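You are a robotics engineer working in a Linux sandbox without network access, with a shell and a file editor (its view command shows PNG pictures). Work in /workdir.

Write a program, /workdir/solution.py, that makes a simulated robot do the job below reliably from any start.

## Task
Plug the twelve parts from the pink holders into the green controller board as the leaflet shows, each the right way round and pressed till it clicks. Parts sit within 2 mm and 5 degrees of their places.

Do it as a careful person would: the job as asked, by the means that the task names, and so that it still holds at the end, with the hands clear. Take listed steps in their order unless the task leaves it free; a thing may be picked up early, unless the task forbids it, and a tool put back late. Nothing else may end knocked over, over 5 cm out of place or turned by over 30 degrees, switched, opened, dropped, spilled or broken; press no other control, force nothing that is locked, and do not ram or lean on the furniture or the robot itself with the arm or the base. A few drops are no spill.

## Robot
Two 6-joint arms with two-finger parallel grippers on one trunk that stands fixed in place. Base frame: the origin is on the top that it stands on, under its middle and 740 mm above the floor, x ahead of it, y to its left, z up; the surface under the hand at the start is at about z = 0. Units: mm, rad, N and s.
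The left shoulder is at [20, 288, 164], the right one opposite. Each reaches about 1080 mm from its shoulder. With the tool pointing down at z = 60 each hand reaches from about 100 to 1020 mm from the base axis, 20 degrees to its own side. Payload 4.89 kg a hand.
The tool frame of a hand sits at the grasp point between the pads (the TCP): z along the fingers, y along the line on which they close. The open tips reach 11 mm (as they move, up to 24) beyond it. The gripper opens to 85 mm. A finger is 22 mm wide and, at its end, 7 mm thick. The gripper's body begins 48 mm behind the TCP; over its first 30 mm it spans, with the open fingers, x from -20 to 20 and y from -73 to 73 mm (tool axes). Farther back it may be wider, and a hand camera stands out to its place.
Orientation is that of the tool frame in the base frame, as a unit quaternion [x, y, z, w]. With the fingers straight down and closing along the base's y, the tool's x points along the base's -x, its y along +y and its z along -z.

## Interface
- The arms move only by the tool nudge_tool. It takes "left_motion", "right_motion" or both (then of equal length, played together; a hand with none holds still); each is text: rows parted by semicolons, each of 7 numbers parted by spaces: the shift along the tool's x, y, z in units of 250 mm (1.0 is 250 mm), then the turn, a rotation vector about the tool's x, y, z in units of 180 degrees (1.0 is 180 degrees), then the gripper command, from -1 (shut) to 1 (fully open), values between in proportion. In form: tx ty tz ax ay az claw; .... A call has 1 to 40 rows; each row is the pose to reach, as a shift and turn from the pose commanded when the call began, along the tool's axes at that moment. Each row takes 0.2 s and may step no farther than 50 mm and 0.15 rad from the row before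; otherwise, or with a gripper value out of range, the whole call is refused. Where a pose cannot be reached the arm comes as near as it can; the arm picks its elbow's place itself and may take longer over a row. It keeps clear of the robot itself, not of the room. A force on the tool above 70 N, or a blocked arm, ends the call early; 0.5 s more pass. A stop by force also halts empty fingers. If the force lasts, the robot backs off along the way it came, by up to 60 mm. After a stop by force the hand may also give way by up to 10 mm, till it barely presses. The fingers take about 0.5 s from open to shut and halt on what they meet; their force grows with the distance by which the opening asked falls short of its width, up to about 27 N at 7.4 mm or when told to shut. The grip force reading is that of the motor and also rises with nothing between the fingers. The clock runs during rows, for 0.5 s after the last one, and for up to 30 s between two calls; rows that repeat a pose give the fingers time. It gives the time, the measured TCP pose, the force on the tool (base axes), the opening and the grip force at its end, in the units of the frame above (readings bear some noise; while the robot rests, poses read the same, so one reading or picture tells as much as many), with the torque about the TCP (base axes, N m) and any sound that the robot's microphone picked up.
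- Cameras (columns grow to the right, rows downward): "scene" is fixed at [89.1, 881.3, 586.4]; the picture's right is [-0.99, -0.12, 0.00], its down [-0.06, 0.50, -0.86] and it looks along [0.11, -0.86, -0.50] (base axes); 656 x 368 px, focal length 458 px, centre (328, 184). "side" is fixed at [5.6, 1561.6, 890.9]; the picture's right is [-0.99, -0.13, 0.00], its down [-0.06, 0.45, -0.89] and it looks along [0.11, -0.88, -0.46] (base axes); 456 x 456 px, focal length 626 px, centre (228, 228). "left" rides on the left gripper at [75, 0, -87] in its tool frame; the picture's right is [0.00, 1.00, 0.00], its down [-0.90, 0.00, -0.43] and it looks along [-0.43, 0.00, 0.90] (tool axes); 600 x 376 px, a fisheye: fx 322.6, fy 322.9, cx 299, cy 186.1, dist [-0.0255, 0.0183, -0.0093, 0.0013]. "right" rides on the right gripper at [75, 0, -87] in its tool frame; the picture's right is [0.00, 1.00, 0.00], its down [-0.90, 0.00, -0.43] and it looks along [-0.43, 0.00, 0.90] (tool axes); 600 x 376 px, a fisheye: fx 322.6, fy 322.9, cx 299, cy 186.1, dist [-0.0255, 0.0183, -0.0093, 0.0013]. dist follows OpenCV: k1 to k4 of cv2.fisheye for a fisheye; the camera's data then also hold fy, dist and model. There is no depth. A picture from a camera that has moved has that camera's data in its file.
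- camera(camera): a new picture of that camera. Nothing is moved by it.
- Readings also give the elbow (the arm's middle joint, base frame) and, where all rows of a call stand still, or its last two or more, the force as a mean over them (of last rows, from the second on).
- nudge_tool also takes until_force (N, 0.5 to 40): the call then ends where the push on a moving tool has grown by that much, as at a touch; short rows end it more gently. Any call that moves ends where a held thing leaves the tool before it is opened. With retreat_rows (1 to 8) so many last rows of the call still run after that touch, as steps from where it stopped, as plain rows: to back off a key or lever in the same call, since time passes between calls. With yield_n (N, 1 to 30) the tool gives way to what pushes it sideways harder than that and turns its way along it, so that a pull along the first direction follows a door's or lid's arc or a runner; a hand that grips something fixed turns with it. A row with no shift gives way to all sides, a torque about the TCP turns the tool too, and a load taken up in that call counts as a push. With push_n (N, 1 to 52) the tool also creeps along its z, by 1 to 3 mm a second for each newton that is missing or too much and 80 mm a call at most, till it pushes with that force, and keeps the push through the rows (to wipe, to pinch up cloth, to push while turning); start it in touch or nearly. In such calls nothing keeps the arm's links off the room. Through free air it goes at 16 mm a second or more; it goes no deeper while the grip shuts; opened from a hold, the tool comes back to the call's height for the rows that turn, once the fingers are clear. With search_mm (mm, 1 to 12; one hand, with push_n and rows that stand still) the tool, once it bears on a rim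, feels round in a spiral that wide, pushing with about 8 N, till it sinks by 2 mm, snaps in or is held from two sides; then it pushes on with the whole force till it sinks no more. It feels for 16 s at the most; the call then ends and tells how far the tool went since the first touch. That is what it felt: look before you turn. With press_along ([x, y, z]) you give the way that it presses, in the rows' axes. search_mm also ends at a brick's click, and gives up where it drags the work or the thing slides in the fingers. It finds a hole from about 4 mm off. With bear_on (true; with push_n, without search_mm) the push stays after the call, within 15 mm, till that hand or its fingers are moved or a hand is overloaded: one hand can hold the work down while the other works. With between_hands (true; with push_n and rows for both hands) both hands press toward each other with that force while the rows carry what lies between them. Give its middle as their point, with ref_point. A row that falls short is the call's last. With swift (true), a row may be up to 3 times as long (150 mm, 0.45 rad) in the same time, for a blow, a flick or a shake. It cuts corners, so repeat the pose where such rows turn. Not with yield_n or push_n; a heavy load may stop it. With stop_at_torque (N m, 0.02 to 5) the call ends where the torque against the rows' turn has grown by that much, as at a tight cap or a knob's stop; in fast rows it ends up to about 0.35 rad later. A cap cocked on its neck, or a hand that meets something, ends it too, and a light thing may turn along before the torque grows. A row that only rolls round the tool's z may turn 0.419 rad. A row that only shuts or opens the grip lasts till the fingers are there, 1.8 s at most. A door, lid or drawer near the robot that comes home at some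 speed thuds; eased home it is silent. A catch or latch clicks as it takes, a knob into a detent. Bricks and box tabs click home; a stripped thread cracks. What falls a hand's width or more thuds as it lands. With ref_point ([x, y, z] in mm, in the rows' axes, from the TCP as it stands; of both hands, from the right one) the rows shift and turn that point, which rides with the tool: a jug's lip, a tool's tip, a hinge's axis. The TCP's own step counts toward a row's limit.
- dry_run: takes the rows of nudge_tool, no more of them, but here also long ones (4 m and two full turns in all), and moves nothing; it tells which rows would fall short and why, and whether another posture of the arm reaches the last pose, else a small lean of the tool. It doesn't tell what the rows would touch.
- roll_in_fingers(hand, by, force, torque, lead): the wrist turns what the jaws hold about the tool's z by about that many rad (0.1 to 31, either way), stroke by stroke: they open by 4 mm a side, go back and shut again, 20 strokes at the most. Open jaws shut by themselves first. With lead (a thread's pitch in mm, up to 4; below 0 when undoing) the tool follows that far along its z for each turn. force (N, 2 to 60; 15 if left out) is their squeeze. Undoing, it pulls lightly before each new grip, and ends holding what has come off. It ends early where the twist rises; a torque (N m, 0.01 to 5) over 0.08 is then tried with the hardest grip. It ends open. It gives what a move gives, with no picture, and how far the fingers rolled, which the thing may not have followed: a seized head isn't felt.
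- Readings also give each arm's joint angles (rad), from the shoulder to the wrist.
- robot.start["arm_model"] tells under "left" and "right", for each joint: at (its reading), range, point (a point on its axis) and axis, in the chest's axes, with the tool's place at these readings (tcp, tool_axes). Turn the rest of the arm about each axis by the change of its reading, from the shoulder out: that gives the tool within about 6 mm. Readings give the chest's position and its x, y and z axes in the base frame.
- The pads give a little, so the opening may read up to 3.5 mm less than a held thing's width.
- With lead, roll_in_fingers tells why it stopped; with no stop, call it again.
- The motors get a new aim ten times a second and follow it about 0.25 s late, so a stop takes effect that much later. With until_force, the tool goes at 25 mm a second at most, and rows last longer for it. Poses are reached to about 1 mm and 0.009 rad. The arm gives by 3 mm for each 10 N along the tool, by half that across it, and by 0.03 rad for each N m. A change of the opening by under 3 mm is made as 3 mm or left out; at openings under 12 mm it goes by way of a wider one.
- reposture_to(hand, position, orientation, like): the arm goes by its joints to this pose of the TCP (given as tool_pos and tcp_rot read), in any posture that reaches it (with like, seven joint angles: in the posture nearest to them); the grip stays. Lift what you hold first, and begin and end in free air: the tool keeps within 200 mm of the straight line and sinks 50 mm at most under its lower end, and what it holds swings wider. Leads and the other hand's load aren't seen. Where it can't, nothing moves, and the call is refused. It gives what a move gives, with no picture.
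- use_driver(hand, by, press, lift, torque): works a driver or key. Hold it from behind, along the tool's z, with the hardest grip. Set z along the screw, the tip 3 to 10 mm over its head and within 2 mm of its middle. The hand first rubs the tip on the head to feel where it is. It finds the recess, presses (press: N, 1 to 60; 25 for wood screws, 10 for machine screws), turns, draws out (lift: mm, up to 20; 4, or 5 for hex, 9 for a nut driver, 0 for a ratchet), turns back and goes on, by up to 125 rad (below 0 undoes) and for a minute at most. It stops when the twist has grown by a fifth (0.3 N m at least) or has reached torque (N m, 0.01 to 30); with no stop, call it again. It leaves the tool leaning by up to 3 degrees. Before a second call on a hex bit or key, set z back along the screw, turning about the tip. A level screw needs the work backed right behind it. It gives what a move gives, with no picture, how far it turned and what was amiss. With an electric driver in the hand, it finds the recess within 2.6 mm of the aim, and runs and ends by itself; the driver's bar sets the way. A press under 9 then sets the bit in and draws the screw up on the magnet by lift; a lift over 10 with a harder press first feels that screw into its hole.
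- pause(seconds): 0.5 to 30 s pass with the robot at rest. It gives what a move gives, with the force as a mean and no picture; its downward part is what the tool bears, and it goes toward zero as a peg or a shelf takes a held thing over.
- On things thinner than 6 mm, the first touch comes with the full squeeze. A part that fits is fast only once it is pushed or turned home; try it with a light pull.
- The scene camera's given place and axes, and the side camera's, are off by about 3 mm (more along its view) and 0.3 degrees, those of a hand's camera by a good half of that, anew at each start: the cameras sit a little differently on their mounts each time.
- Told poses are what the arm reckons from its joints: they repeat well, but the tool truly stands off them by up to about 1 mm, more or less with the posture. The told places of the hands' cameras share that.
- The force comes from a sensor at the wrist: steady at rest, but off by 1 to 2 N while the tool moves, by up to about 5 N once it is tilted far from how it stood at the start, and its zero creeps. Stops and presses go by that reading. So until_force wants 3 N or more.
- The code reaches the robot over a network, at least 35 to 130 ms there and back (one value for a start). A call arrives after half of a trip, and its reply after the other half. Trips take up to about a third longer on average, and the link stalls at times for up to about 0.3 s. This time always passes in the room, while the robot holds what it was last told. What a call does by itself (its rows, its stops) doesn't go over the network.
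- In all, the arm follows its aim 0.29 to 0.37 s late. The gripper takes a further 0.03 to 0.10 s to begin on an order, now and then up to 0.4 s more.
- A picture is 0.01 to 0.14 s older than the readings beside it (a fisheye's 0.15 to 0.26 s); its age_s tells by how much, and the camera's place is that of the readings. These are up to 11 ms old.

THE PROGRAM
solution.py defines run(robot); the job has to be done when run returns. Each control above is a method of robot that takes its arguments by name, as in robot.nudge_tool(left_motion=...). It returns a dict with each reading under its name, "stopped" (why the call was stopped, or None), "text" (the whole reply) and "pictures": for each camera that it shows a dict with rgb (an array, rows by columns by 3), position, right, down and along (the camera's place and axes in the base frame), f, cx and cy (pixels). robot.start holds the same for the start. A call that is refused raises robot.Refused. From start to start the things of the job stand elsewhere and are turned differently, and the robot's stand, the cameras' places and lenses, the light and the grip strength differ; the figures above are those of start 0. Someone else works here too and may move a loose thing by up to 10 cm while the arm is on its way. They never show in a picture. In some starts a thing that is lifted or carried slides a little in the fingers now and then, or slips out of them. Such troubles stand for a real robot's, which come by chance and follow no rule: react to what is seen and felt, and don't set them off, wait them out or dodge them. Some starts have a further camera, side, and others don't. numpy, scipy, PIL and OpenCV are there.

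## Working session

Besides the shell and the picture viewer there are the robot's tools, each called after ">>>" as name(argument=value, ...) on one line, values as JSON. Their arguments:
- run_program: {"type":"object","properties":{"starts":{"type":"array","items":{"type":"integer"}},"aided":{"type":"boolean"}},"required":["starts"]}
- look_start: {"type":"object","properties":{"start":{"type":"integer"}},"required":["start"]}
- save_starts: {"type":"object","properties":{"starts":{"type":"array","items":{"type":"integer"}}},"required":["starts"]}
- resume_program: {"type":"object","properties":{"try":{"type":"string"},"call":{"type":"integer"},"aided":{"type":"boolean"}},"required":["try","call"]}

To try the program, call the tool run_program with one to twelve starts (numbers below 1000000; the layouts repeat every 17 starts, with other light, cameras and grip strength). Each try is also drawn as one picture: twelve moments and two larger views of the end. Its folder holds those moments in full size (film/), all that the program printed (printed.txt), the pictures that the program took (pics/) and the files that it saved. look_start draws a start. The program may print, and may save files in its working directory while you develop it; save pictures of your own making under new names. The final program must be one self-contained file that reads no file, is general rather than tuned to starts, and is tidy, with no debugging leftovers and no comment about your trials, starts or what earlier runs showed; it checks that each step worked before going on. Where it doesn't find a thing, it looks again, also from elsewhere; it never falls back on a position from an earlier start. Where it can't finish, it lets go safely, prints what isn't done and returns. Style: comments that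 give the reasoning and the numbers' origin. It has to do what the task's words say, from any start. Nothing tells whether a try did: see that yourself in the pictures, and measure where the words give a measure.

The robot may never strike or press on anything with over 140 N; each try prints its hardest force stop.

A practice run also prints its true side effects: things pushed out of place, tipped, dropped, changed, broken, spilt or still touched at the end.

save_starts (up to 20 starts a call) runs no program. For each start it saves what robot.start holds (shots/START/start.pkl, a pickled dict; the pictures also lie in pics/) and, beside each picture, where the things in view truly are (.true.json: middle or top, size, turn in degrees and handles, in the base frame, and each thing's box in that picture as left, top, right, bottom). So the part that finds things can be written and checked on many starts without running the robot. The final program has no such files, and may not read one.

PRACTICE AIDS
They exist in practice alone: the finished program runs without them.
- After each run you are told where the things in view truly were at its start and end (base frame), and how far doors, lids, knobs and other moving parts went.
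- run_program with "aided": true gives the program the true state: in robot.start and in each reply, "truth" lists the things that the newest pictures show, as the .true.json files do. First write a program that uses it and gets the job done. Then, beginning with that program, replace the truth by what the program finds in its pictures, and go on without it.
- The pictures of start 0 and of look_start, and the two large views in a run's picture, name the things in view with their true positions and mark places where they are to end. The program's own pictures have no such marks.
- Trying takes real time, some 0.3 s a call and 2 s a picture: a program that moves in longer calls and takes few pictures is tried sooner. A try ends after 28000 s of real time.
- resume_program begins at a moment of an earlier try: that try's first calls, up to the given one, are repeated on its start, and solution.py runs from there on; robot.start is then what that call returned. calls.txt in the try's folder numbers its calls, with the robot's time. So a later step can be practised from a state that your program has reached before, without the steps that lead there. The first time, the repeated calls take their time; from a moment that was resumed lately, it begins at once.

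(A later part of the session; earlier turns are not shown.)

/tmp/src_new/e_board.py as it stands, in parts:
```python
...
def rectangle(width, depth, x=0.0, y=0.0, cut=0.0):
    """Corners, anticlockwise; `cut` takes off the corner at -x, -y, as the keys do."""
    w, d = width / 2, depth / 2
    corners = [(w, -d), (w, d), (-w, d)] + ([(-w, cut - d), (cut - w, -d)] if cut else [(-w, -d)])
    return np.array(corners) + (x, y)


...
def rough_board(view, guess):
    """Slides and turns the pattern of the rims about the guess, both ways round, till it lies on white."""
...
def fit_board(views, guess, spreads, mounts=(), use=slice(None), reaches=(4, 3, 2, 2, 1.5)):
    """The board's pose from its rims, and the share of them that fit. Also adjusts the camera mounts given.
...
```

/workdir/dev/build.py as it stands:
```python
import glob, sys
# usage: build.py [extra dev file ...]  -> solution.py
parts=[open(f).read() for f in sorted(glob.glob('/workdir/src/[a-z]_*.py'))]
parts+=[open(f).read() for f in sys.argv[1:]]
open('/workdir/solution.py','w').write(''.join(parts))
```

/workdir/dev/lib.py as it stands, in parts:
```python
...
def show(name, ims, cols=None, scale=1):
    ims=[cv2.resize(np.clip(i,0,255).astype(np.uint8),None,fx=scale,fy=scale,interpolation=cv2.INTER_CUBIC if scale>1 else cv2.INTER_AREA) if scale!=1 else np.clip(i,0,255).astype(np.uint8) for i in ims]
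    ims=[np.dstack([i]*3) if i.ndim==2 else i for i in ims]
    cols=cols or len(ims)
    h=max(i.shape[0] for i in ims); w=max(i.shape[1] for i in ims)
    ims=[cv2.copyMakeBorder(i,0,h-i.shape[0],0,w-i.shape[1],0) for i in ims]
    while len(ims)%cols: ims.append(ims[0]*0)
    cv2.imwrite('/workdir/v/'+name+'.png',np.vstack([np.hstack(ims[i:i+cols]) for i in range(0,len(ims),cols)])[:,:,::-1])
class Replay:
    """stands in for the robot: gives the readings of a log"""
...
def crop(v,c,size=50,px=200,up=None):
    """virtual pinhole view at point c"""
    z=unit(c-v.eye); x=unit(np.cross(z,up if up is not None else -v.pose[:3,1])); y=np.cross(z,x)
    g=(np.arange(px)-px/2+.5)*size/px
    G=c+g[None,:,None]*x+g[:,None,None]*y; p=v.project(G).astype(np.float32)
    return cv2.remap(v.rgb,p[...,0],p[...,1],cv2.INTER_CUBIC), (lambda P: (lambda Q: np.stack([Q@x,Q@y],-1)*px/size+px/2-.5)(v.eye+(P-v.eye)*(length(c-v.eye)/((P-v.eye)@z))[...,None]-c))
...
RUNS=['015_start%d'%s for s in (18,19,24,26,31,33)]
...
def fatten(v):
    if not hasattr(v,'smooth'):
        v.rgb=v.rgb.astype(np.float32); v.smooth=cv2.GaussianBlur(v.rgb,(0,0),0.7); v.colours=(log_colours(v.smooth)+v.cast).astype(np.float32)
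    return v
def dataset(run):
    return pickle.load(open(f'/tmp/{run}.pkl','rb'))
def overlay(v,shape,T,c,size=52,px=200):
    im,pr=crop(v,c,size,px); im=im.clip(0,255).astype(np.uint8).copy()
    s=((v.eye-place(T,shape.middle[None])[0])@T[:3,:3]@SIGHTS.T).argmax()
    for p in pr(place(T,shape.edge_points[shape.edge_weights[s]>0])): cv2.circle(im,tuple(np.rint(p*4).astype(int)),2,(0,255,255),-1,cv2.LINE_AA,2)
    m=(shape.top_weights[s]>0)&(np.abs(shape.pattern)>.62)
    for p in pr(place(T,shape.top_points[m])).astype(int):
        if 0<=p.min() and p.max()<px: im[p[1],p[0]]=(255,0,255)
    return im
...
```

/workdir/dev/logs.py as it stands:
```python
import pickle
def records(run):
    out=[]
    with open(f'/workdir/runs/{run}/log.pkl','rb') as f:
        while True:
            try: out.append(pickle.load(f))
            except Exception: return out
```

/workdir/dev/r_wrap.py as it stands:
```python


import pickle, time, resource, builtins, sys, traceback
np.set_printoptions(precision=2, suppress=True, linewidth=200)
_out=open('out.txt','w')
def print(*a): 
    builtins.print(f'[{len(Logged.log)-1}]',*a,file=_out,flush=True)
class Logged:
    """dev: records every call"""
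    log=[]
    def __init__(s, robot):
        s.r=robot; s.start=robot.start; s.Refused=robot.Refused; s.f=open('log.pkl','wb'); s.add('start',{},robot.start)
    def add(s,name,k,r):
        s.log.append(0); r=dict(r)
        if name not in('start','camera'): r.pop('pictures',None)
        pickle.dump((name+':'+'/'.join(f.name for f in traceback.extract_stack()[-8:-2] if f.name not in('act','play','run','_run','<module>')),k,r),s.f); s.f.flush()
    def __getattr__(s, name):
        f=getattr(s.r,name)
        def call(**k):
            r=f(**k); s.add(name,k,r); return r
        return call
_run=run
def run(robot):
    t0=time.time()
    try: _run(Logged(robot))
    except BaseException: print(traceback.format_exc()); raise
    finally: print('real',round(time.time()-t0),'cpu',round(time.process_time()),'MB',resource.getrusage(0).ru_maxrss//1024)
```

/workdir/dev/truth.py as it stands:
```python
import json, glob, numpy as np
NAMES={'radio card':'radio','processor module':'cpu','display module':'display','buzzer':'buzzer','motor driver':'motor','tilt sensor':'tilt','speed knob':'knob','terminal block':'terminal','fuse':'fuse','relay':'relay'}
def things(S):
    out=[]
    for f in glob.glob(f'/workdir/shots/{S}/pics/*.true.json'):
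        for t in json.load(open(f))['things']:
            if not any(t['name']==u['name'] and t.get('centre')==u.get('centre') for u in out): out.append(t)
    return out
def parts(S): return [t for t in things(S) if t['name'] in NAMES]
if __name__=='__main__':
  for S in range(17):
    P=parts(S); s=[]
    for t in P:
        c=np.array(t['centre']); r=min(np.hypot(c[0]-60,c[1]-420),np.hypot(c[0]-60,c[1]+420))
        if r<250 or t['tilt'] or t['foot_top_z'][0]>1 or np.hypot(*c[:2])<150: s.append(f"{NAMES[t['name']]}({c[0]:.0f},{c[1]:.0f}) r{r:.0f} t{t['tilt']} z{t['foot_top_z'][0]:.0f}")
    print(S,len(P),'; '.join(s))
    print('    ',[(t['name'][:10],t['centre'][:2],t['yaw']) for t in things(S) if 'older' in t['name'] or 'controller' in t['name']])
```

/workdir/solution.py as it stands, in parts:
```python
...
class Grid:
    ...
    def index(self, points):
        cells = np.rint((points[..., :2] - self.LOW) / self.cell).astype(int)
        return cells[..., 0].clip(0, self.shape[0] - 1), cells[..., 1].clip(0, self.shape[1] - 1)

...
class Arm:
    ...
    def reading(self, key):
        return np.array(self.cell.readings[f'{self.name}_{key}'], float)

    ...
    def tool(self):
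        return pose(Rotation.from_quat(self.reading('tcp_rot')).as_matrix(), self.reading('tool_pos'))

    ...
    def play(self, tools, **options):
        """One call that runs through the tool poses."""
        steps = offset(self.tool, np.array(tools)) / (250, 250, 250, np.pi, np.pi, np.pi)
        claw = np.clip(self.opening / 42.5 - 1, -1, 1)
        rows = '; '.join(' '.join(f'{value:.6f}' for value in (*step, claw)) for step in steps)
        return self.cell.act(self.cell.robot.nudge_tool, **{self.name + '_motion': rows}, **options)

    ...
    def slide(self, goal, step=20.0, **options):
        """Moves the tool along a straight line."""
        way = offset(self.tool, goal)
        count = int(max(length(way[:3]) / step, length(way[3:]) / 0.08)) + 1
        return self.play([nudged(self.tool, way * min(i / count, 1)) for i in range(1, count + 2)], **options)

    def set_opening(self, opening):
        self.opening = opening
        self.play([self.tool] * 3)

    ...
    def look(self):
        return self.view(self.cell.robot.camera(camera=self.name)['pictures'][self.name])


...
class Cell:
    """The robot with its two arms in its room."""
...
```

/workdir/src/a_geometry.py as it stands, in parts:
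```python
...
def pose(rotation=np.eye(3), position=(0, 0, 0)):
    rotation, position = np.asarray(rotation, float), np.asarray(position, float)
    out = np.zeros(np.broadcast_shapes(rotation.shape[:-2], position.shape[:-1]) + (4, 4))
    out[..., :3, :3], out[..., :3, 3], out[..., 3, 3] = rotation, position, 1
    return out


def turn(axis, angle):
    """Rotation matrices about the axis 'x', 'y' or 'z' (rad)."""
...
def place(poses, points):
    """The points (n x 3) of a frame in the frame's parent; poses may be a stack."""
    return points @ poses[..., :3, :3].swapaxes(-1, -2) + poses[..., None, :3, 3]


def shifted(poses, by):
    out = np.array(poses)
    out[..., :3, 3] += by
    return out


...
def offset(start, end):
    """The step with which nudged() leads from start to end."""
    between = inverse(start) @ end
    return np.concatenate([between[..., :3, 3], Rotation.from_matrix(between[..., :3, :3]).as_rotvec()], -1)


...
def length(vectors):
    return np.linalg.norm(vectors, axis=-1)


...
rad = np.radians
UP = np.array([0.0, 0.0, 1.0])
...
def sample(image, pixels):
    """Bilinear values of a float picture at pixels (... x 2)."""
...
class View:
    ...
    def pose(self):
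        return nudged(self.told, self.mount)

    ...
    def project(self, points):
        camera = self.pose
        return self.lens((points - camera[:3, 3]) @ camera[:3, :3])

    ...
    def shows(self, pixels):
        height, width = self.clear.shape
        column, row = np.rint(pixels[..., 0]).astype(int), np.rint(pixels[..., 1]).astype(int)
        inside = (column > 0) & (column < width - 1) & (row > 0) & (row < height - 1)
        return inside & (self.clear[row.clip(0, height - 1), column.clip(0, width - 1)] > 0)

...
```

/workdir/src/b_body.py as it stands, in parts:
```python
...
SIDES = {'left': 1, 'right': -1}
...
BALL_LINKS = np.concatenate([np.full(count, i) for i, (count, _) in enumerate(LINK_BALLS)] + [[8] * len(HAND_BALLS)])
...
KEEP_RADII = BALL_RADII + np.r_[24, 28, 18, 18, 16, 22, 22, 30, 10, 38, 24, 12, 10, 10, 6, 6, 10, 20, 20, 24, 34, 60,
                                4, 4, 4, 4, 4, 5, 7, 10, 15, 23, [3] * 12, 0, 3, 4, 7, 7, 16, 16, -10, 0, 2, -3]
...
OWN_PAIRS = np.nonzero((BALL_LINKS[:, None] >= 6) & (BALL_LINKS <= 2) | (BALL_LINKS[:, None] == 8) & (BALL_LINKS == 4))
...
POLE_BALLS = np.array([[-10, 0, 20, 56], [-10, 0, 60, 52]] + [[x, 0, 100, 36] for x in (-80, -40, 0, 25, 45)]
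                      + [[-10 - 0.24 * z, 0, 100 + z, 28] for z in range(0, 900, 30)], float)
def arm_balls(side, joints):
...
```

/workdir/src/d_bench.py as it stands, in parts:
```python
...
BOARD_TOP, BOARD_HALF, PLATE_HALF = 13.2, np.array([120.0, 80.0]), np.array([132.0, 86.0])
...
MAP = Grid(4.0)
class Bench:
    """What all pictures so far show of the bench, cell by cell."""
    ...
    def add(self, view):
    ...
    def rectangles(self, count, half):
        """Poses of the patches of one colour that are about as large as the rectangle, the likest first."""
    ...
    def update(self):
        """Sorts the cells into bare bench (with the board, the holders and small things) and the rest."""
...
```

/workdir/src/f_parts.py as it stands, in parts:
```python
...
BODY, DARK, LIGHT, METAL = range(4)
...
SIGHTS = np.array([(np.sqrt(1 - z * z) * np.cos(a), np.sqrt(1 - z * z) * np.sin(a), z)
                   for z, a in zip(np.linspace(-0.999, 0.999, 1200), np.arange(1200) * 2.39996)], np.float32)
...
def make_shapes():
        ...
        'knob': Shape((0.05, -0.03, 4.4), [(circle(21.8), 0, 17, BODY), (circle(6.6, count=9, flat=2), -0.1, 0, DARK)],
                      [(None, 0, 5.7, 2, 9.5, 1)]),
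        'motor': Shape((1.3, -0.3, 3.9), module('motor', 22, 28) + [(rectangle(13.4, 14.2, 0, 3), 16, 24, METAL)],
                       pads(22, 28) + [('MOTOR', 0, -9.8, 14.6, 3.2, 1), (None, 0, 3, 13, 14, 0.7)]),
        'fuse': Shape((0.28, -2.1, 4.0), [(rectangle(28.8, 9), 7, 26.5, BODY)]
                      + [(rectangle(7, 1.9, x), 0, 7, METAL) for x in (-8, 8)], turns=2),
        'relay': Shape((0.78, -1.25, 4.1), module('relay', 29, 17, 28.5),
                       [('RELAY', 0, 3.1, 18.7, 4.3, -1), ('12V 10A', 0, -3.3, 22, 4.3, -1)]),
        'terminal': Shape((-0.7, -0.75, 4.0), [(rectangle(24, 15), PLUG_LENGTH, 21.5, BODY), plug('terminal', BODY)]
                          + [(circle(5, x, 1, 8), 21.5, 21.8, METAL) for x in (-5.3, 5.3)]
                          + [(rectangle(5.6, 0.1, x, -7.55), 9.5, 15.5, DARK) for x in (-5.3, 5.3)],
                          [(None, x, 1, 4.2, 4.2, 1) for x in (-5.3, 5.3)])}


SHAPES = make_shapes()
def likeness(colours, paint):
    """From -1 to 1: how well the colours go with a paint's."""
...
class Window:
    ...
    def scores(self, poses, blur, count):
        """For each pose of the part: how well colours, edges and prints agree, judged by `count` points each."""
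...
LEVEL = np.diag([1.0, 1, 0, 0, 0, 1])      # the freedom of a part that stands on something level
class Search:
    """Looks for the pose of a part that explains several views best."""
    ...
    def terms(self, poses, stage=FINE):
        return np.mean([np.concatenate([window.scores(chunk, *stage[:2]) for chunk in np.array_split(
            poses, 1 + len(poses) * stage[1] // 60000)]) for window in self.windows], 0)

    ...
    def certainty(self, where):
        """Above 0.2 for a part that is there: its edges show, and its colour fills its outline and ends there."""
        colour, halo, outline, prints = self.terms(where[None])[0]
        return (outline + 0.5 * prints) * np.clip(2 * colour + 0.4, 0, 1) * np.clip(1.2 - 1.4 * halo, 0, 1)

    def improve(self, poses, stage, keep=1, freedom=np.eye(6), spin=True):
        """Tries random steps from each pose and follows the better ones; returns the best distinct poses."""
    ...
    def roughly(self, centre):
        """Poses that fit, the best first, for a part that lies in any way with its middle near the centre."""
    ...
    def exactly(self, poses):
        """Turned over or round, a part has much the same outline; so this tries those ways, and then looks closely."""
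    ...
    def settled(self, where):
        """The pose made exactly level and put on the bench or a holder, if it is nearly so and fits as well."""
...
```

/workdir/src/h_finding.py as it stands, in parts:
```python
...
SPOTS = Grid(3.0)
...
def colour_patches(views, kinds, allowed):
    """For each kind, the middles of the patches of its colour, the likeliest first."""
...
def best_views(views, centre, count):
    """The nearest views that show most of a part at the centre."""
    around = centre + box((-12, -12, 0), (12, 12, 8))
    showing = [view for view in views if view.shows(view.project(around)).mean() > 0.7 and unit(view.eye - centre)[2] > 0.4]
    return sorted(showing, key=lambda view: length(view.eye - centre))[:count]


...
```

View /workdir/v/a.png

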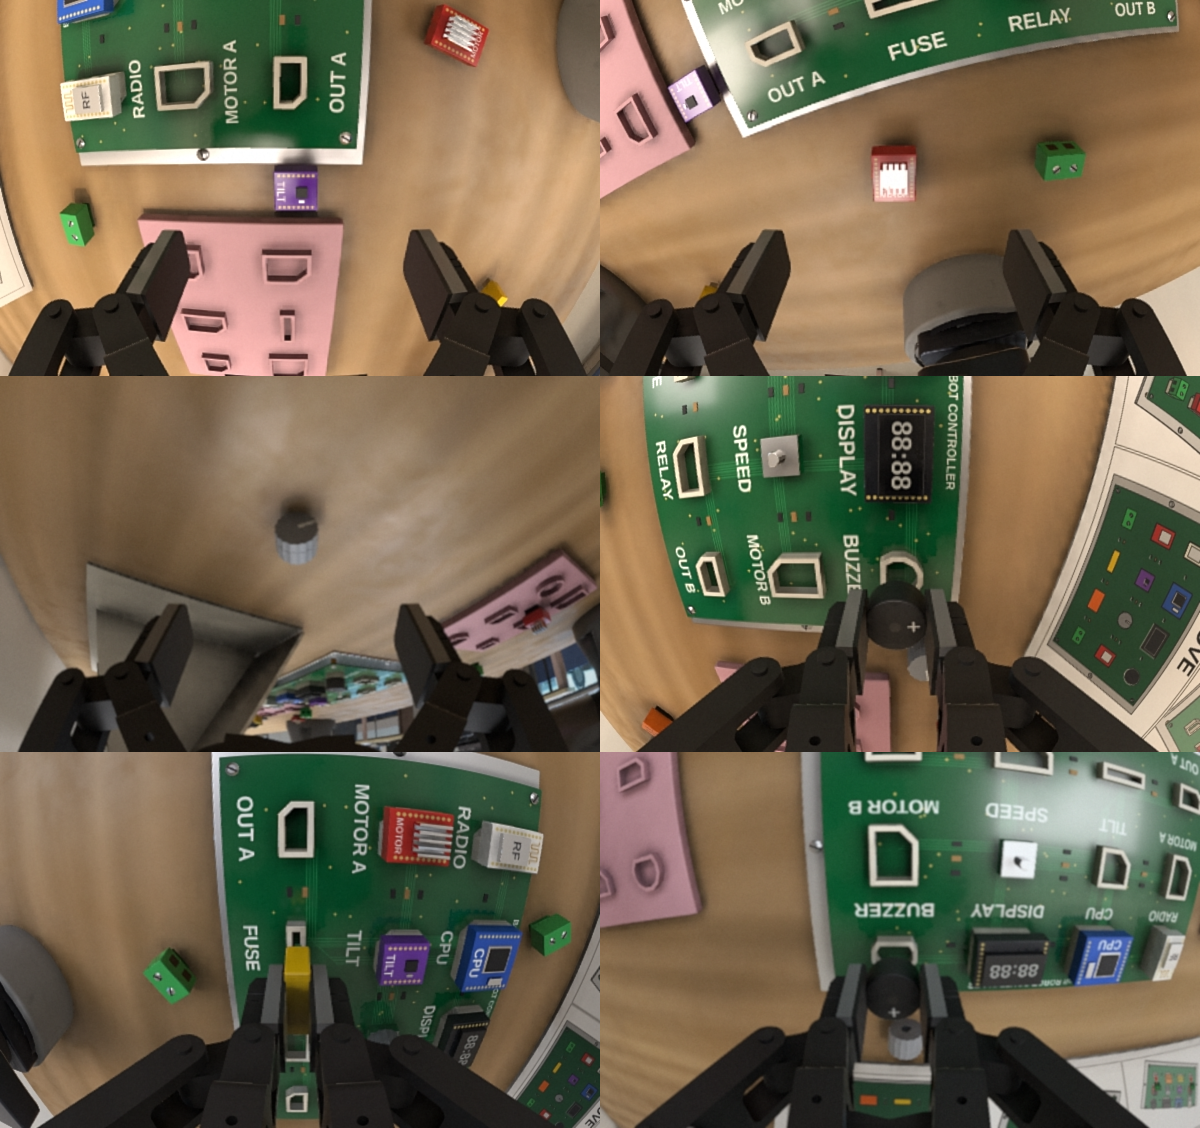

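```bash
cd /workdir; cat >> dev/lib.py <<'E'
from logs import records
class Session:
    """a logged run: views by call number, with the mounts and the board fitted as in the run"""
    def __init__(s,run):
        s.run=run; s.log=records(run); s.rob=Replay(s.log); s.cell=Cell(s.rob)
        for arm in s.cell.arms: arm.frame=arm.view(s.log[0][2]['pictures'][arm.name])
        f=f'/tmp/sess_{run}.pkl'
        if not os.path.exists(f):
            b=Bench(); S=[s.view(i) for i in s.calls('map_bench/see/look')][:9]; B=[s.view(i) for i in s.calls('measure_board/see/look')]
            for v in S: b.add(v)
            g=[T for T in b.rectangles(b.green,BOARD_HALF) if T[0,3]<600][0]
            T,share=fit_board(B+S,rough_board(min(B,key=lambda v:length(v.eye-g[:3,3])),g),(5,5,.3,.03),[a.mount for a in s.cell.arms],reaches=(5,4,3,2,2,1.5,1.5))
            pickle.dump((T,[a.mount for a in s.cell.arms]),open(f,'wb'))
        s.board,m=pickle.load(open(f,'rb'))
        for a,x in zip(s.cell.arms,m): a.mount[:]=x
    def calls(s,tag): return [i for i,(n,k,r) in enumerate(s.log) if tag in n]
    def at(s,i):
        s.cell.readings=next(r for n,k,r in s.log[i::-1] if 'left_tool_pos' in r)
    def view(s,i):
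        s.at(i); (name,pic),=s.log[i][2]['pictures'].items(); arm=next(a for a in s.cell.arms if a.name==name)
        v=arm.view(pic); v.tool=arm.tool; v.truth=s.log[i][2].get('truth'); v.rgb=pic['rgb'].astype(np.float32); return v
E
python - <<'E'
import sys; sys.path.insert(0,'dev')
from lib import *
S=Session('017_start9'); V=[S.view(i) for i in S.calls('examine/see/look') if 149<i<157]
c=np.array([210,102,8.]); sh=SHAPES['tilt']; se=Search(sh,V,c); T=se.settled(se.exactly(se.roughly(c))[0]); print(se.terms(T[None]))
v=S.view(157); s2=Search(sh,[v],c); T2=s2.improve(T[None],s2.FINE,1,LEVEL)[0]; print(s2.terms(T2[None]), v.arm.cast)
px=v.project(place(T2,np.array([[4,4,16],[-4,-4,16],[0,-3,16],[11,0,10],[-11,0,10],[0,11,10],[0,-11,10.]]))); print(sample(v.colours,px),sample(v.rgb,px))
w=s2.windows[0]; show('a',[overlay(v,sh,T2,c,90,w.size),w.paint[0]*127+128,np.abs(w.edges)*255],scale=1.5)
E
```

```text
[[0.44 0.01 0.31 0.36]]
[[-0.14  0.    0.41  0.31]] [0.01 0.01 0.22]
[[0.25 0.32 4.46]
 [0.24 0.3  4.84]
 [0.29 0.4  4.74]
 [0.35 0.36 4.67]
 [0.24 0.19 3.72]
 [0.36 0.32 4.41]
 [0.22 0.22 4.83]] [[105.53  77.87 113.64]
 [163.43 125.67 173.66]
 [148.03 108.25 164.62]
 [140.24  94.34 142.55]
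 [ 53.1   40.66  49.97]
 [113.36  76.68 107.68]
 [165.   130.   167.  ]]
```

View /workdir/v/a.png

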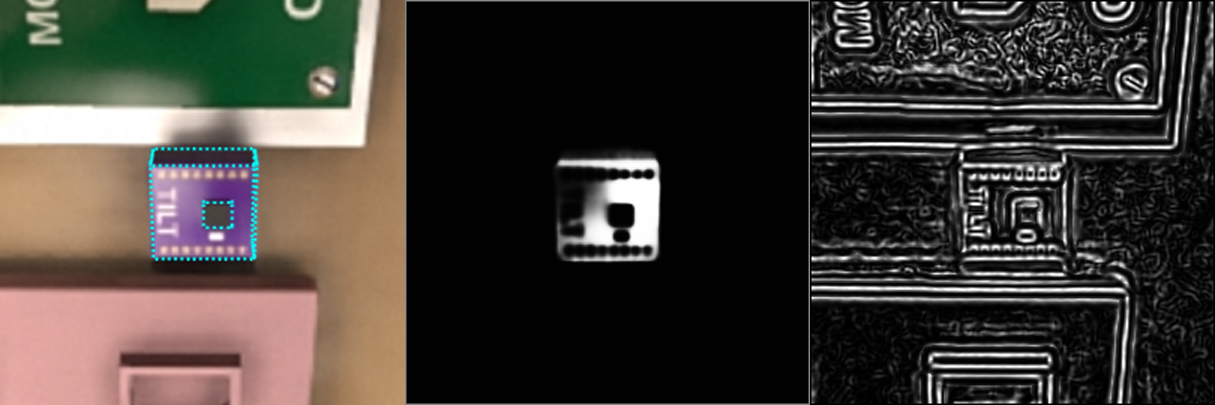

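```bash
cd /workdir; python - <<'E'
import sys; sys.path.insert(0,'dev')
from lib import *
ims=[]
for run,kind,c in (('017_start0','relay',(130,-201,24)),('017_start9','terminal',(355,129,11))):
    S=Session(run); V=[S.view(i) for i in S.calls('map_bench/see/look')[1:]+S.calls('measure_board/see/look')]
    c=np.array(c,float)
    P=colour_patches(V,[kind],np.ones(SPOTS.shape,bool))[kind]; print(P[:12].round()[:,:2].tolist())
    B=best_views(V,c,5); print([length(v.eye-c).round() for v in B])
    se=Search(SHAPES[kind],B[:3],c); T=se.improve(se.roughly(c),se.FINE)[0]; print(se.terms(T[None]),se.certainty(T),T[:3,3])
    ims+=[crop(v,c,120,240)[0] for v in B]+[np.zeros((240,240,3))]*(5-len(B))
    b=Bench()
    for v in V: b.add(v)
    b.board=S.board; b.update(); print(b.flat[MAP.index(c)],[h[:2,3] for h in b.holders])
    if kind=='relay': m=np.dstack([b.flat*255,255*(b.pink/(b.seen+1e-9)).clip(0,1),255*(b.wood/(b.seen+1e-9)).clip(0,1)])
show('a',ims,5); show('b',[m[::-1,::-1]],scale=2)
E
```

```text
[[132.0, -204.0], [627.0, -132.0]]
[np.float64(322.0), np.float64(394.0), np.float64(399.0)]
[[-0.09  0.    0.3   0.12]] 0.07824818880888505 [ 130.79 -201.01   10.45]
True [array([ 133.93, -263.19]), array([246., 262.])]
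[[114.0, -72.0], [354.0, 126.0], [327.0, 27.0], [273.0, -153.0], [303.0, -150.0], [228.0, -150.0], [519.0, 84.0], [330.0, -108.0], [228.0, 57.0], [453.0, -24.0], [423.0, -153.0], [291.0, -36.0]]
[np.float64(326.0), np.float64(384.0), np.float64(471.0)]
[[0.13 0.02 0.24 0.14]] 0.20411291247372912 [354.47 131.73   2.05]
True [array([242., 208.]), array([ 246., -288.])]
```

View /workdir/v/a.png

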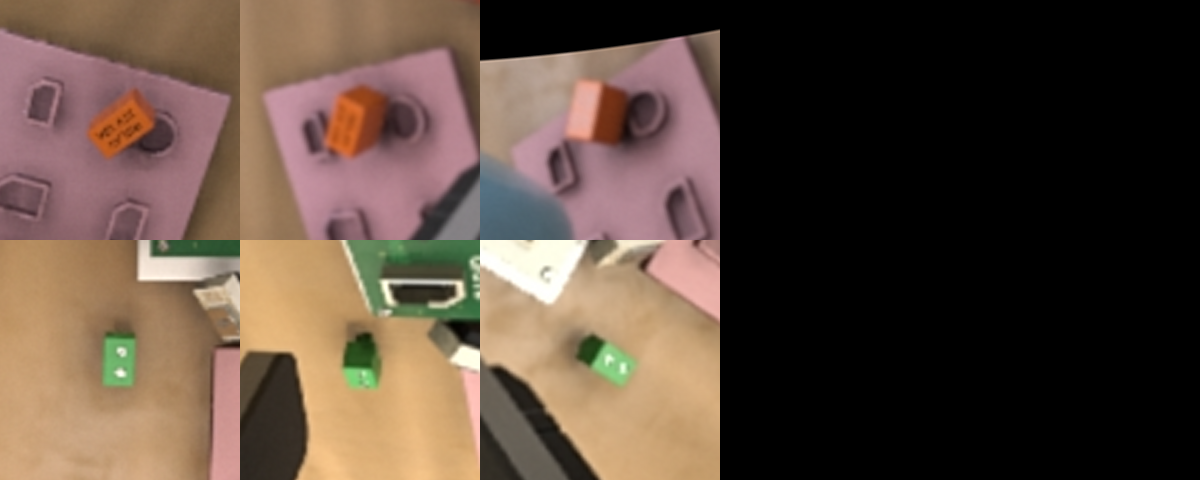

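View /workdir/v/b.png

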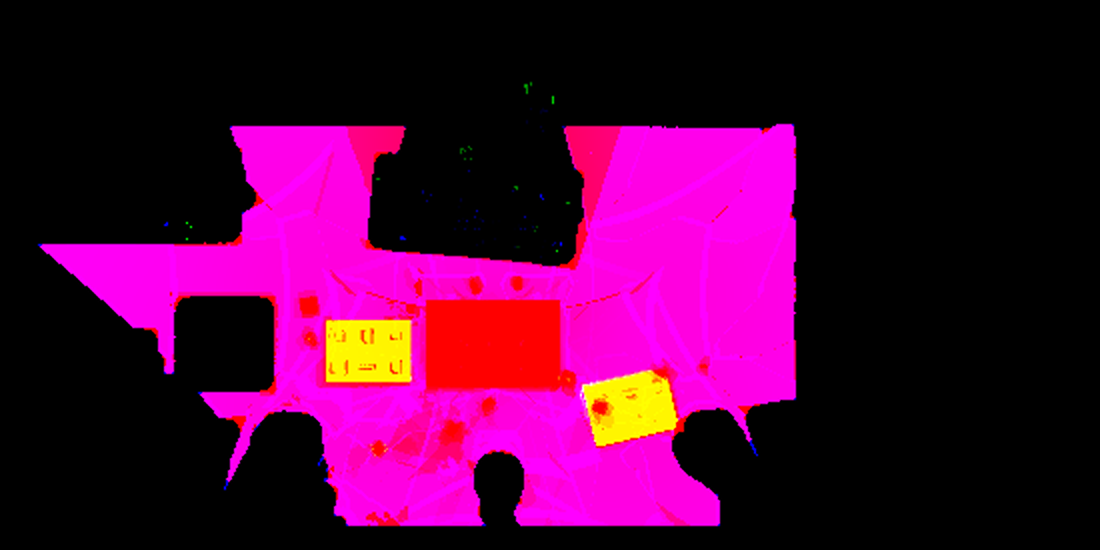

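```bash
cd /workdir; cat dev/t_fit.py dev/t_find.py dev/t2.py; python - <<'E'
import pickle
F=pickle.load(open('/tmp/fits0.pkl','rb')); print(type(F),len(F)); x=F[0] if isinstance(F,list) else list(F.items())[0]; print(x)
E
```

```text
import time; t0=time.time()
from lib import *
print('load',time.time()-t0)
rng=np.random.default_rng(int(os.environ.get('SEED',0))); only=os.environ.get('KIND'); out=[]
for r in sys.argv[1:]:
  ims=[]
  for kind,t,views in dataset(RUNS[int(r)])[0]:
    if only and kind not in only: continue
    views=[fatten(v) for v in views]; sh=SHAPES[kind]; t0=time.time(); c=np.array(t['centre'])+rng.normal(0,4,3)
    s=Search(sh,views,c); P=s.exactly(s.roughly(c)); sc=s.score(P,s.FINE); T=s.settled(P[0]); yaw,tilt=describe(T)
    dy=(yaw-t['yaw']+180/sh.turns)%(360/sh.turns)-180/sh.turns; dc=place(T,sh.middle[None])[0]-t['centre']
    bad=abs(tilt-t['tilt'])>4 or (abs(dy)>3 and t['tilt']<80) or length(dc)>2.5
    print(f"{r} {kind:8s} n{len(views)} tilt {t['tilt']:3.0f} {tilt-t['tilt']:5.1f} dyaw {dy:6.1f} {dc.round(1)} {s.terms(P[:1],s.FINE)[0]} {sc[:3]} c{s.certainty(T):.2f} {time.time()-t0:.1f}s",'BAD'*int(bad))
    ims+=[overlay(v,sh,T,np.array(t['centre'])) for v in (views*3)[:3]]
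    out.append((int(r),kind,t['centre'],T))
  if ims: show('fit'+r,ims,9)
pickle.dump(out,open('/tmp/fits%s.pkl'%sys.argv[1],'wb'))
from lib import *
for r in sys.argv[1:]:
    sets,V,b=dataset(RUNS[int(r)]); V=[fatten(v) for v in V if v.name!='scene']
    t0=time.time(); allowed=b.flat[MAP.index(SPOTS.points())]
    P=colour_patches(V,list(SHAPES),allowed); print(r,len(V),time.time()-t0)
    for kind,L in P.items():
        s=''
        for c,peak in L[:6]:
            near=min(sets,key=lambda e:length(e[1]['centre'][:2]-c[:2])); d=length(near[1]['centre'][:2]-c[:2])
            vs=best_views(V,c,3)
            if not vs: s+=' NOVIEW'; continue
            se=Search(SHAPES[kind],vs,c); T=se.improve(se.roughly(c),se.FINE); 
            e=length(place(T[0],SHAPES[kind].middle[None])[0]-near[1]['centre'])
            s+=f" | {'**' if near[0]==kind and d<20 else near[0][:4] if d<20 else ''} p{peak:.2f} c{se.certainty(T[0]):.2f}"+(f' n{len(vs)} d{d:.0f} e{e:.0f}' if near[0]==kind and d<20 else '')
        print(f' {kind:8s}',len(L),s)
from lib import *
def slim(v):
    v.rgb=v.rgb.astype(np.uint8); v.cast=v.colours[0,0]-log_colours(v.smooth)[0,0]; del v.smooth, v.colours; return v
for run in RUNS:
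    cell,V,b=prepared(run)
    V=[slim(v) for v in V if v.name!='side']
    pickle.dump((part_sets(V),[v for v in V if 'part' not in v.tag],b),open(f'/tmp/{run}.pkl','wb'))
<class 'list'> 35
(0, 'terminal', [299.0, -512.0, 11.0], array([[ 1.16824673e-01, -9.93112863e-01,  8.87900791e-03,
         2.98927731e+02],
       [ 9.91251213e-01,  1.17149298e-01,  6.08035775e-02,
        -5.13343690e+02],
       [-6.14249845e-02,  1.69796929e-03,  9.98110259e-01,
         1.65973179e+00],
       [ 0.00000000e+00,  0.00000000e+00,  0.00000000e+00,
         1.00000000e+00]]))
```

```bash
cd /workdir; cat > dev/t_col.py <<'E'
from lib import *
pts={k:[] for k in list(SHAPES)+['wood','pink','board']}
def take(v,truth,tag):
    for t in truth or []:
        if t['name'] in NAMES and t['tilt']==0:
            k=NAMES[t['name']]; sh=SHAPES[k]; T=pose(turn('z',rad(t['yaw'])),np.array(t['centre'])-sh.middle)
            if length(v.eye-T[:3,3])>430 or length(v.eye-T[:3,3])<125: continue
            s=((v.eye-t['centre'])@T[:3,:3]@SIGHTS.T).argmax(); P=sh.points
            m=(sh.face_weights[s]>.4)&(sh.paints==BODY)&(P[:,2]>sh.bottom+2)&((np.abs(P[:,:2])<sh.half-3).any(1))&((P[:,2]<sh.top-2)|(np.abs(P[:,:2])<sh.half-3).all(1))
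            px=v.project(place(T,P[m])); px=px[v.shows(px)][:25]
            if len(px): pts[k].append(sample(v.colours,px))
        if 'holder' in t['name'] and t['size'][0]<200:
            px=v.project(np.array(t['centre'])+np.random.uniform(-50,50,(20,3))*(1,1,0)); px=px[v.shows(px)]
            if len(px) and length(v.eye-t['centre'])<400: pts['pink'].append(sample(v.colours,px))
def board(v,T):
    for k,P in (('board',np.random.uniform(-1,1,(40,3))*(118,78,0)+(0,0,13)),('wood',np.random.uniform(-1,1,(30,3))*(130,30,0)+(0,-125,0))):
        P=place(T,P); px=v.project(P); px=px[v.shows(px)&(length(P-v.eye)<430)]
        if len(px): pts[k].append(sample(v.colours,px))
for run in RUNS:
    sets,V,b=dataset(run)
    for v in V+[v for e in sets for v in e[2]]:
        if v.name in SIDES: fatten(v); take(v,v.truth,run); board(v,b.board); del v.smooth,v.colours,v.rgb
for s in (0,1,9,16):
    S=Session(f'017_start{s}')
    for i in S.calls('see/look')+S.calls('pick/look'):
        v=S.view(i); take(v,v.truth,s); board(v,S.board)
pickle.dump({k:np.concatenate(p) for k,p in pts.items()},open('/tmp/cols.pkl','wb'))
E
cat > dev/t_col2.py <<'E'
from lib import *
C=pickle.load(open('/tmp/cols.pkl','rb')); ims=[]
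for k,c in C.items():
    im=np.full((330,330,3),255,np.uint8); f=lambda p:np.rint(np.c_[p[:,0]*70+150,100-p[:,1]*70]).astype(int).clip(0,329)
    if k in SHAPES:
        g=np.stack(np.meshgrid((np.arange(330)-150)/70,(100-np.arange(330))/70,SHAPES[k].colour[2]),-1)[:,:,0]
        im[likeness(g,SHAPES[k].colour)>0]=(215,255,215)
    for o,col in (('wood',(240,200,140)),('pink',(255,170,210)),('board',(150,200,200)),(k,(0,0,0))):
        p=f(C[o][::2]); im[p[:,1],p[:,0]]=col
    cv2.line(im,(150,0),(150,330),(200,200,200)); cv2.line(im,(0,100),(330,100),(200,200,200)); cv2.putText(im,k,(5,320),0,.6,(0,0,255)); cv2.rectangle(im,(0,0),(329,329),(0,0,0)); ims.append(im)
    if k in SHAPES: print(k,len(c),np.median(c,0),np.percentile(c[:,2],[5,95]),(likeness(c,SHAPES[k].colour)>0).mean().round(2),[(likeness(C[o],SHAPES[k].colour)>0).mean().round(2) for o in ('wood','pink','board')])
show('a',ims[:12],4)
E
cd dev; python t_col.py && python t_col2.py
```

```text
radio 2965 [ 0.04 -0.11  4.88] [4.28 5.45] 0.98 [np.float64(0.15), np.float64(0.0), np.float64(0.23)]
cpu 3086 [-0.22  0.43  4.54] [3.51 5.22] 0.67 [np.float64(0.01), np.float64(0.0), np.float64(0.0)]
display 2760 [ 0.04 -0.09  3.91] [3.04 4.92] 0.76 [np.float64(0.03), np.float64(0.0), np.float64(0.09)]
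buzzer 2151 [ 0.05 -0.1   3.95] [3.21 4.77] 0.82 [np.float64(0.04), np.float64(0.0), np.float64(0.11)]
tilt 4790 [0.44 0.63 4.37] [3.66 5.14] 0.8 [np.float64(0.0), np.float64(0.0), np.float64(0.0)]
knob 3671 [ 0.02 -0.02  4.63] [3.99 5.3 ] 0.97 [np.float64(0.16), np.float64(0.0), np.float64(0.23)]
motor 6139 [ 1.13 -0.26  3.9 ] [3.42 4.87] 0.89 [np.float64(0.02), np.float64(0.01), np.float64(0.0)]
fuse 2541 [ 0.25 -1.74  4.16] [3.71 5.07] 0.91 [np.float64(0.0), np.float64(0.0), np.float64(0.0)]
relay 2865 [ 0.75 -1.09  4.12] [3.76 4.74] 0.92 [np.float64(0.01), np.float64(0.0), np.float64(0.0)]
terminal 6342 [-0.62 -0.66  4.22] [3.66 4.92] 0.89 [np.float64(0.02), np.float64(0.0), np.float64(0.43)]
```

View /workdir/v/a.png

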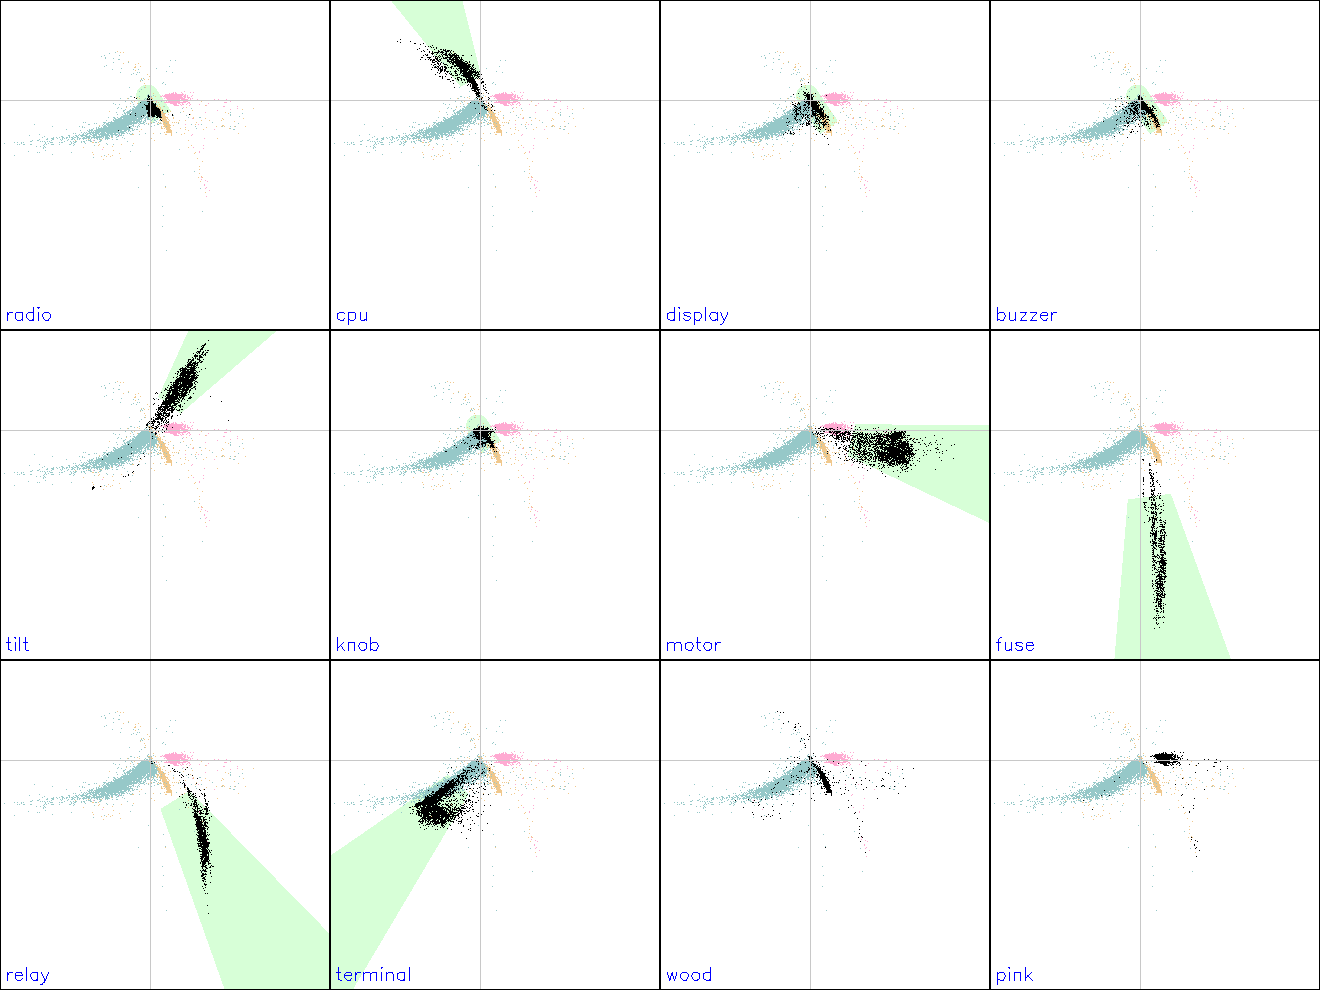

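```bash
cd /workdir; python - <<'E'
import sys; sys.path.insert(0,'dev')
from lib import *
ims=[]
for run,kind,c in (('017_start0','relay',(130,-201,24)),('017_start9','terminal',(355,129,11))):
    S=Session(run); V=[S.view(i) for i in S.calls('map_bench/see/look')[1:]+S.calls('measure_board/see/look')]
    c=np.array(c,float); B=best_views(V,c,3)
    se=Search(SHAPES[kind],B[:3],c); T=se.improve(se.roughly(c),se.FINE)[0]
    for v,w in zip(B,se.windows):
        print(v.arm.name,v.arm.cast,w.scores(T[None],.2,600),sample(v.colours,v.project(c+np.array([[0,0,0],[3,3,0],[-3,3,0],[0,-4,5]]))).tolist().__repr__()[:0],sample(v.colours,v.project(c+np.array([[0,0,0],[3,3,0],[0,-4,5]]))).ravel())
        ims+=[overlay(v,SHAPES[kind],T,c,90,200),cv2.resize(w.paint[0]*127+128,(200,200))]
show('a',ims,6)
E
```

```text
left [-0.03  0.08  0.01] [[0.21 0.   0.34 0.32]]  [ 0.79 -1.21  4.28  0.74 -1.03  4.41  0.74 -1.05  4.47]
right [ 0.    0.04 -0.12] [[0.09 0.   0.28 0.13]]  [ 0.7  -0.81  4.54  0.73 -0.76  4.41  0.71 -0.88  4.56]
right [ 0.    0.04 -0.12] [[-0.56  0.    0.26 -0.08]]  [ 0.75 -0.62  4.28  0.79 -0.72  4.16  0.52 -0.31  4.8 ]
left [0.01 0.01 0.22] [[0.2  0.07 0.23 0.48]]  [-0.45 -0.48  4.7  -0.46 -0.49  4.71 -0.16 -0.23  4.99]
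right [ 0.05 -0.1  -0.07] [[ 0.16  0.    0.22 -0.07]]  [-0.62 -0.8   3.75 -0.68 -0.83  3.74 -0.69 -0.76  3.94]
right [ 0.05 -0.1  -0.07] [[0.03 0.   0.25 0.03]]  [-0.41 -0.31  5.04 -0.41 -0.34  5.08 -0.41 -0.31  5.03]
```

View /workdir/v/a.png

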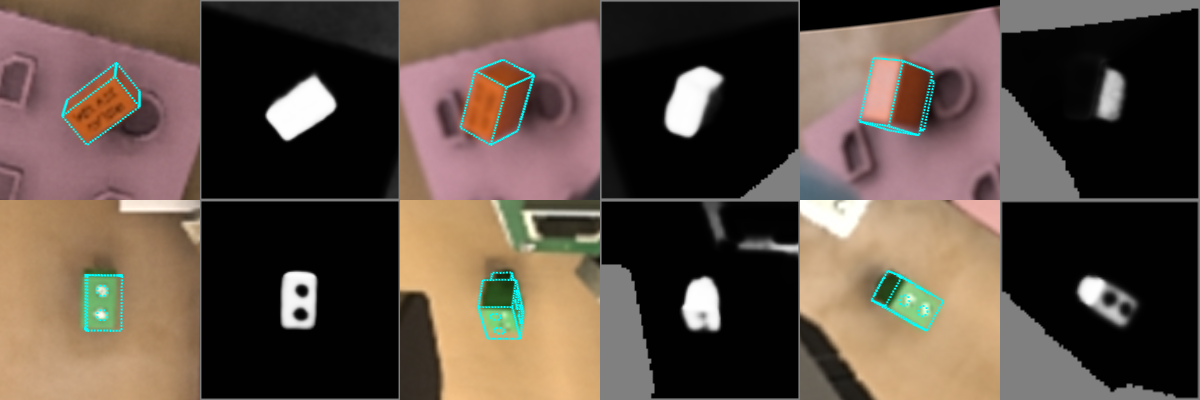

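```bash
cd /workdir; cat dev/r_dry.py | head -50; python - <<'E'
import sys; sys.path.insert(0,'dev')
from lib import *
for run,i in (('017_start0',119),('017_start9',279)):
    S=Session(run); S.at(i); r=S.log[i][2]; print([l for l in r['text'].split('\n') if not l.startswith(('left_','right_','chest'))])
    a,b=S.cell.arms; A,B=arm_balls(1,a.joints),arm_balls(-1,b.joints); print(a.joints,b.joints,a.tool[:3,3])
    D=length(A[:,None]-B)-KEEP_RADII[:,None]-KEEP_RADII
    for k in np.argsort(D.ravel())[:4]: p,q=np.unravel_index(k,D.shape); print('other',p,BALL_LINKS[p],q,BALL_LINKS[q],D[p,q].round(1))
    D=length(A[:,None]-POLE_BALLS[:,:3])-KEEP_RADII[:,None]-POLE_BALLS[:,3]-6
    for k in np.argsort(D.ravel())[:3]: p,q=np.unravel_index(k,D.shape); print('pole',p,BALL_LINKS[p],q,D[p,q].round(1))
    p,q=OWN_PAIRS; d=length(A[p]-A[q])-KEEP_RADII[p]-KEEP_RADII[q]; print('own',d.min())
E
```

```text
import pickle, time, re
def run(robot):
    cell=Cell(robot); cell.room.back_wall=690; cell.room.right_wall=min(cell.room.right_wall,-590)
    L,R=cell.arms; seed=int(abs(L.tool[0,3])*10); rng=np.random.default_rng(seed); out=[]; t0=time.time()
    for arm in cell.arms:
        T=arm.tool; T[2,3]=max(T[2,3],350); arm.slide(T,40)
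    R.go_joints(PARKS[0])
    def raw(q):
        balls=arm_balls(-1,q); a,b=OWN_PAIRS
        own=(length(balls[:,a]-balls[:,b])-BALL_RADII[a]-BALL_RADII[b]).min(-1)
        return np.stack([own,ball_gap(balls,BALL_RADII,POLE_BALLS[:,:3],POLE_BALLS[:,3]),R.clearance_to_other(q)+SELF_MARGIN])
    for pi,park in enumerate(PARKS):
        R.go_joints(PARKS[0]); L.go_joints(park); R.go(pose(turn('z',rad(0))@DOWN,(400,-150,360)))
        q0=R.joints; n=0
        while n<45:
            kind=n%3 if pi<2 else 2*(n%3>0)
            r=rng.uniform(80,330); a=rng.uniform(-2,2)
            p=[np.array([60+r*np.cos(a),-420+r*np.sin(a)]),np.array([rng.uniform(0,150),rng.uniform(-150,150)]),np.array([60+r*np.cos(a),420+r*np.sin(a)])][kind]
            T=pose(turn('z',rng.uniform(-np.pi,np.pi))@turn('y',rng.normal(0,.45))@turn('x',rng.normal(0,.1))@DOWN,(*p,rng.uniform(25,110) if rng.random()<.75 else rng.uniform(100,500)))
            q1=joints_for(-1,T)
            if not (np.isfinite(q1).all() and (q1>JOINT_RANGE[:,0]).all() and (q1<JOINT_RANGE[:,1]+(0,0,.06,0,0,0)).all()): continue
            Q=np.linspace(q0,q1,400); c=raw(Q); m=c.min(0)
            if m.min()>15 or c[:,np.argmax(m<15)].argmin()!=kind: continue
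            W=tool_at(-1,Q); W=W[:,:3,3]-242*W[:,:3,2]
            if length(W[:,:2]-(60,-420)).min()<160: continue
            i0=np.argmax(m<(60 if kind else 35)); i1=np.argmax(m<-12) if m.min()<-12 else 399
            if i0<10: continue
            idx=np.r_[np.linspace(0,i0,11)[1:-1],np.linspace(i0,i1,31)].astype(int)
            steps=offset(R.tool,tool_at(-1,Q[idx]))/(250,250,250,np.pi,np.pi,np.pi)
            try: rep=robot.dry_run(right_motion='; '.join(' '.join(f'{v:.6f}' for v in (*s,1)) for s in steps))
            except robot.Refused as e: continue
            out.append((Q[idx],L.joints,kind,rep['text'])); n+=1
        pickle.dump(out,open('dry.pkl','wb'))
        if time.time()-t0>420: break
    print(len(out),time.time()-t0)
['time_s: 281.9', "left hand out of reach, approached as far as the arm can: row 2 (row 2: the arm would meet the robot's body; short by 1.0 mm and 0.157 rad)", "left joints allow a turn about the tool's z of: [2.094, 0.0]"]
[ 1.11  0.84  1.27  2.42  1.14 -0.81] [ 0.69 -0.1   0.59  0.5   1.57 -0.01] [ 209.7 -415.1   70.9]
other 50 8 1 0 6.4
other 50 8 2 0 7.9
other 50 8 3 0 13.2
other 48 8 3 0 15.7
pole 21 3 17 17.9
pole 21 3 18 18.3
pole 21 3 16 23.1
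own 102.59759820211366
['time_s: 557.0', "left hand out of reach, approached as far as the arm can: row 14 (row 14: the arm would meet the robot's body; short by 4.0 mm and 0.017 rad)", "left joints allow a turn about the tool's z of: [1.571, -0.524]", 'head pan, tilt: [0.01, 1.033]']
[1.12 0.59 1.84 2.78 0.87 2.06] [ 0.71 -0.09  0.59  0.5   1.57  0.01] [  84.5 -291.4   81.1]
other 49 8 7 1 3.0
other 52 8 7 1 11.7
other 50 8 1 0 13.7
other 49 8 6 1 14.1
pole 21 3 20 43.9
pole 21 3 19 45.6
pole 21 3 21 47.0
own 114.72776322934527
```

```bash
cd /workdir; cat > dev/x_wiggle.py <<'E'


def run(robot):
    cell=Cell(robot); arm=cell.arms[0]; arm.opening=0; T0=arm.tool
    def rep(tag,r): print(tag,offset(T0,arm.tool)*(1,1,1,57.3,57.3,57.3),arm.reading('force'),arm.reading('wrist_torque'),round(arm.gap,1),r.get('heard'),r['time_s'],(r['stopped'] or '')[:150],[v for k,v in r.items() if 'first touch' in k],[(t['centre'],t['yaw'],t['tilt']) for t in r.get('truth',[]) if t['name']=='buzzer'])
    def spun(T,a): return T@pose(turn('z',rad(a)))
    rep('start',robot.start)
    # wrong way round
    arm.slide(shifted(T0,10*UP)); arm.slide(spun(arm.tool,40)); r=arm.slide(shifted(spun(T0,40),6*UP)); rep('aim40',r)
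    r=arm.play([arm.tool]*5,push_n=30,search_mm=3,press_along=[0,0,1]); rep('push40',r); arm.look()
    r=arm.play([spun(arm.tool,a) for a in (2,4,6,8,4,0,-2,-4,-6,-8,-4,0,0)],push_n=15,press_along=[0,0,1]); rep('wiggle40',r); arm.look()
    arm.slide(shifted(arm.tool,12*UP)); arm.slide(shifted(T0,12*UP)); r=arm.slide(shifted(T0,6*UP),until_force=5); rep('aim0',r)
    r=arm.play([arm.tool]*5,push_n=30,search_mm=3,press_along=[0,0,1]); rep('push0',r); arm.look()
    r=arm.play([spun(arm.tool,a) for a in (2,4,6,8,4,0,-2,-4,-6,-8,-4,0,0)],push_n=15,press_along=[0,0,1]); rep('wiggle0',r); arm.look()
    arm.opening=31; r=arm.play([arm.tool]*3); rep('open',r)
    arm.slide(shifted(arm.tool,30*UP)); arm.set_opening(0)
    top=T0.copy(); top[2,3]=34.1+24.5+6; r=arm.slide(top); rep('over',r)
    r=arm.play([arm.tool]*10,push_n=30,press_along=[0,0,1]); rep('press',r)
    r=arm.slide(shifted(arm.tool,30*UP)); rep('up',r); arm.look()
E
mv src/z_run.py dev/old_run.py; python dev/build.py dev/x_wiggle.py dev/r_wrap.py; grep -n "^14[4-8] " runs/017_start9/calls.txt
```

```text
144:144 300.1 s nudge_tool
145:145 300.2 s camera
146:146 301.4 s nudge_tool
147:147 308.2 s nudge_tool
148:148 309.7 s nudge_tool
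```

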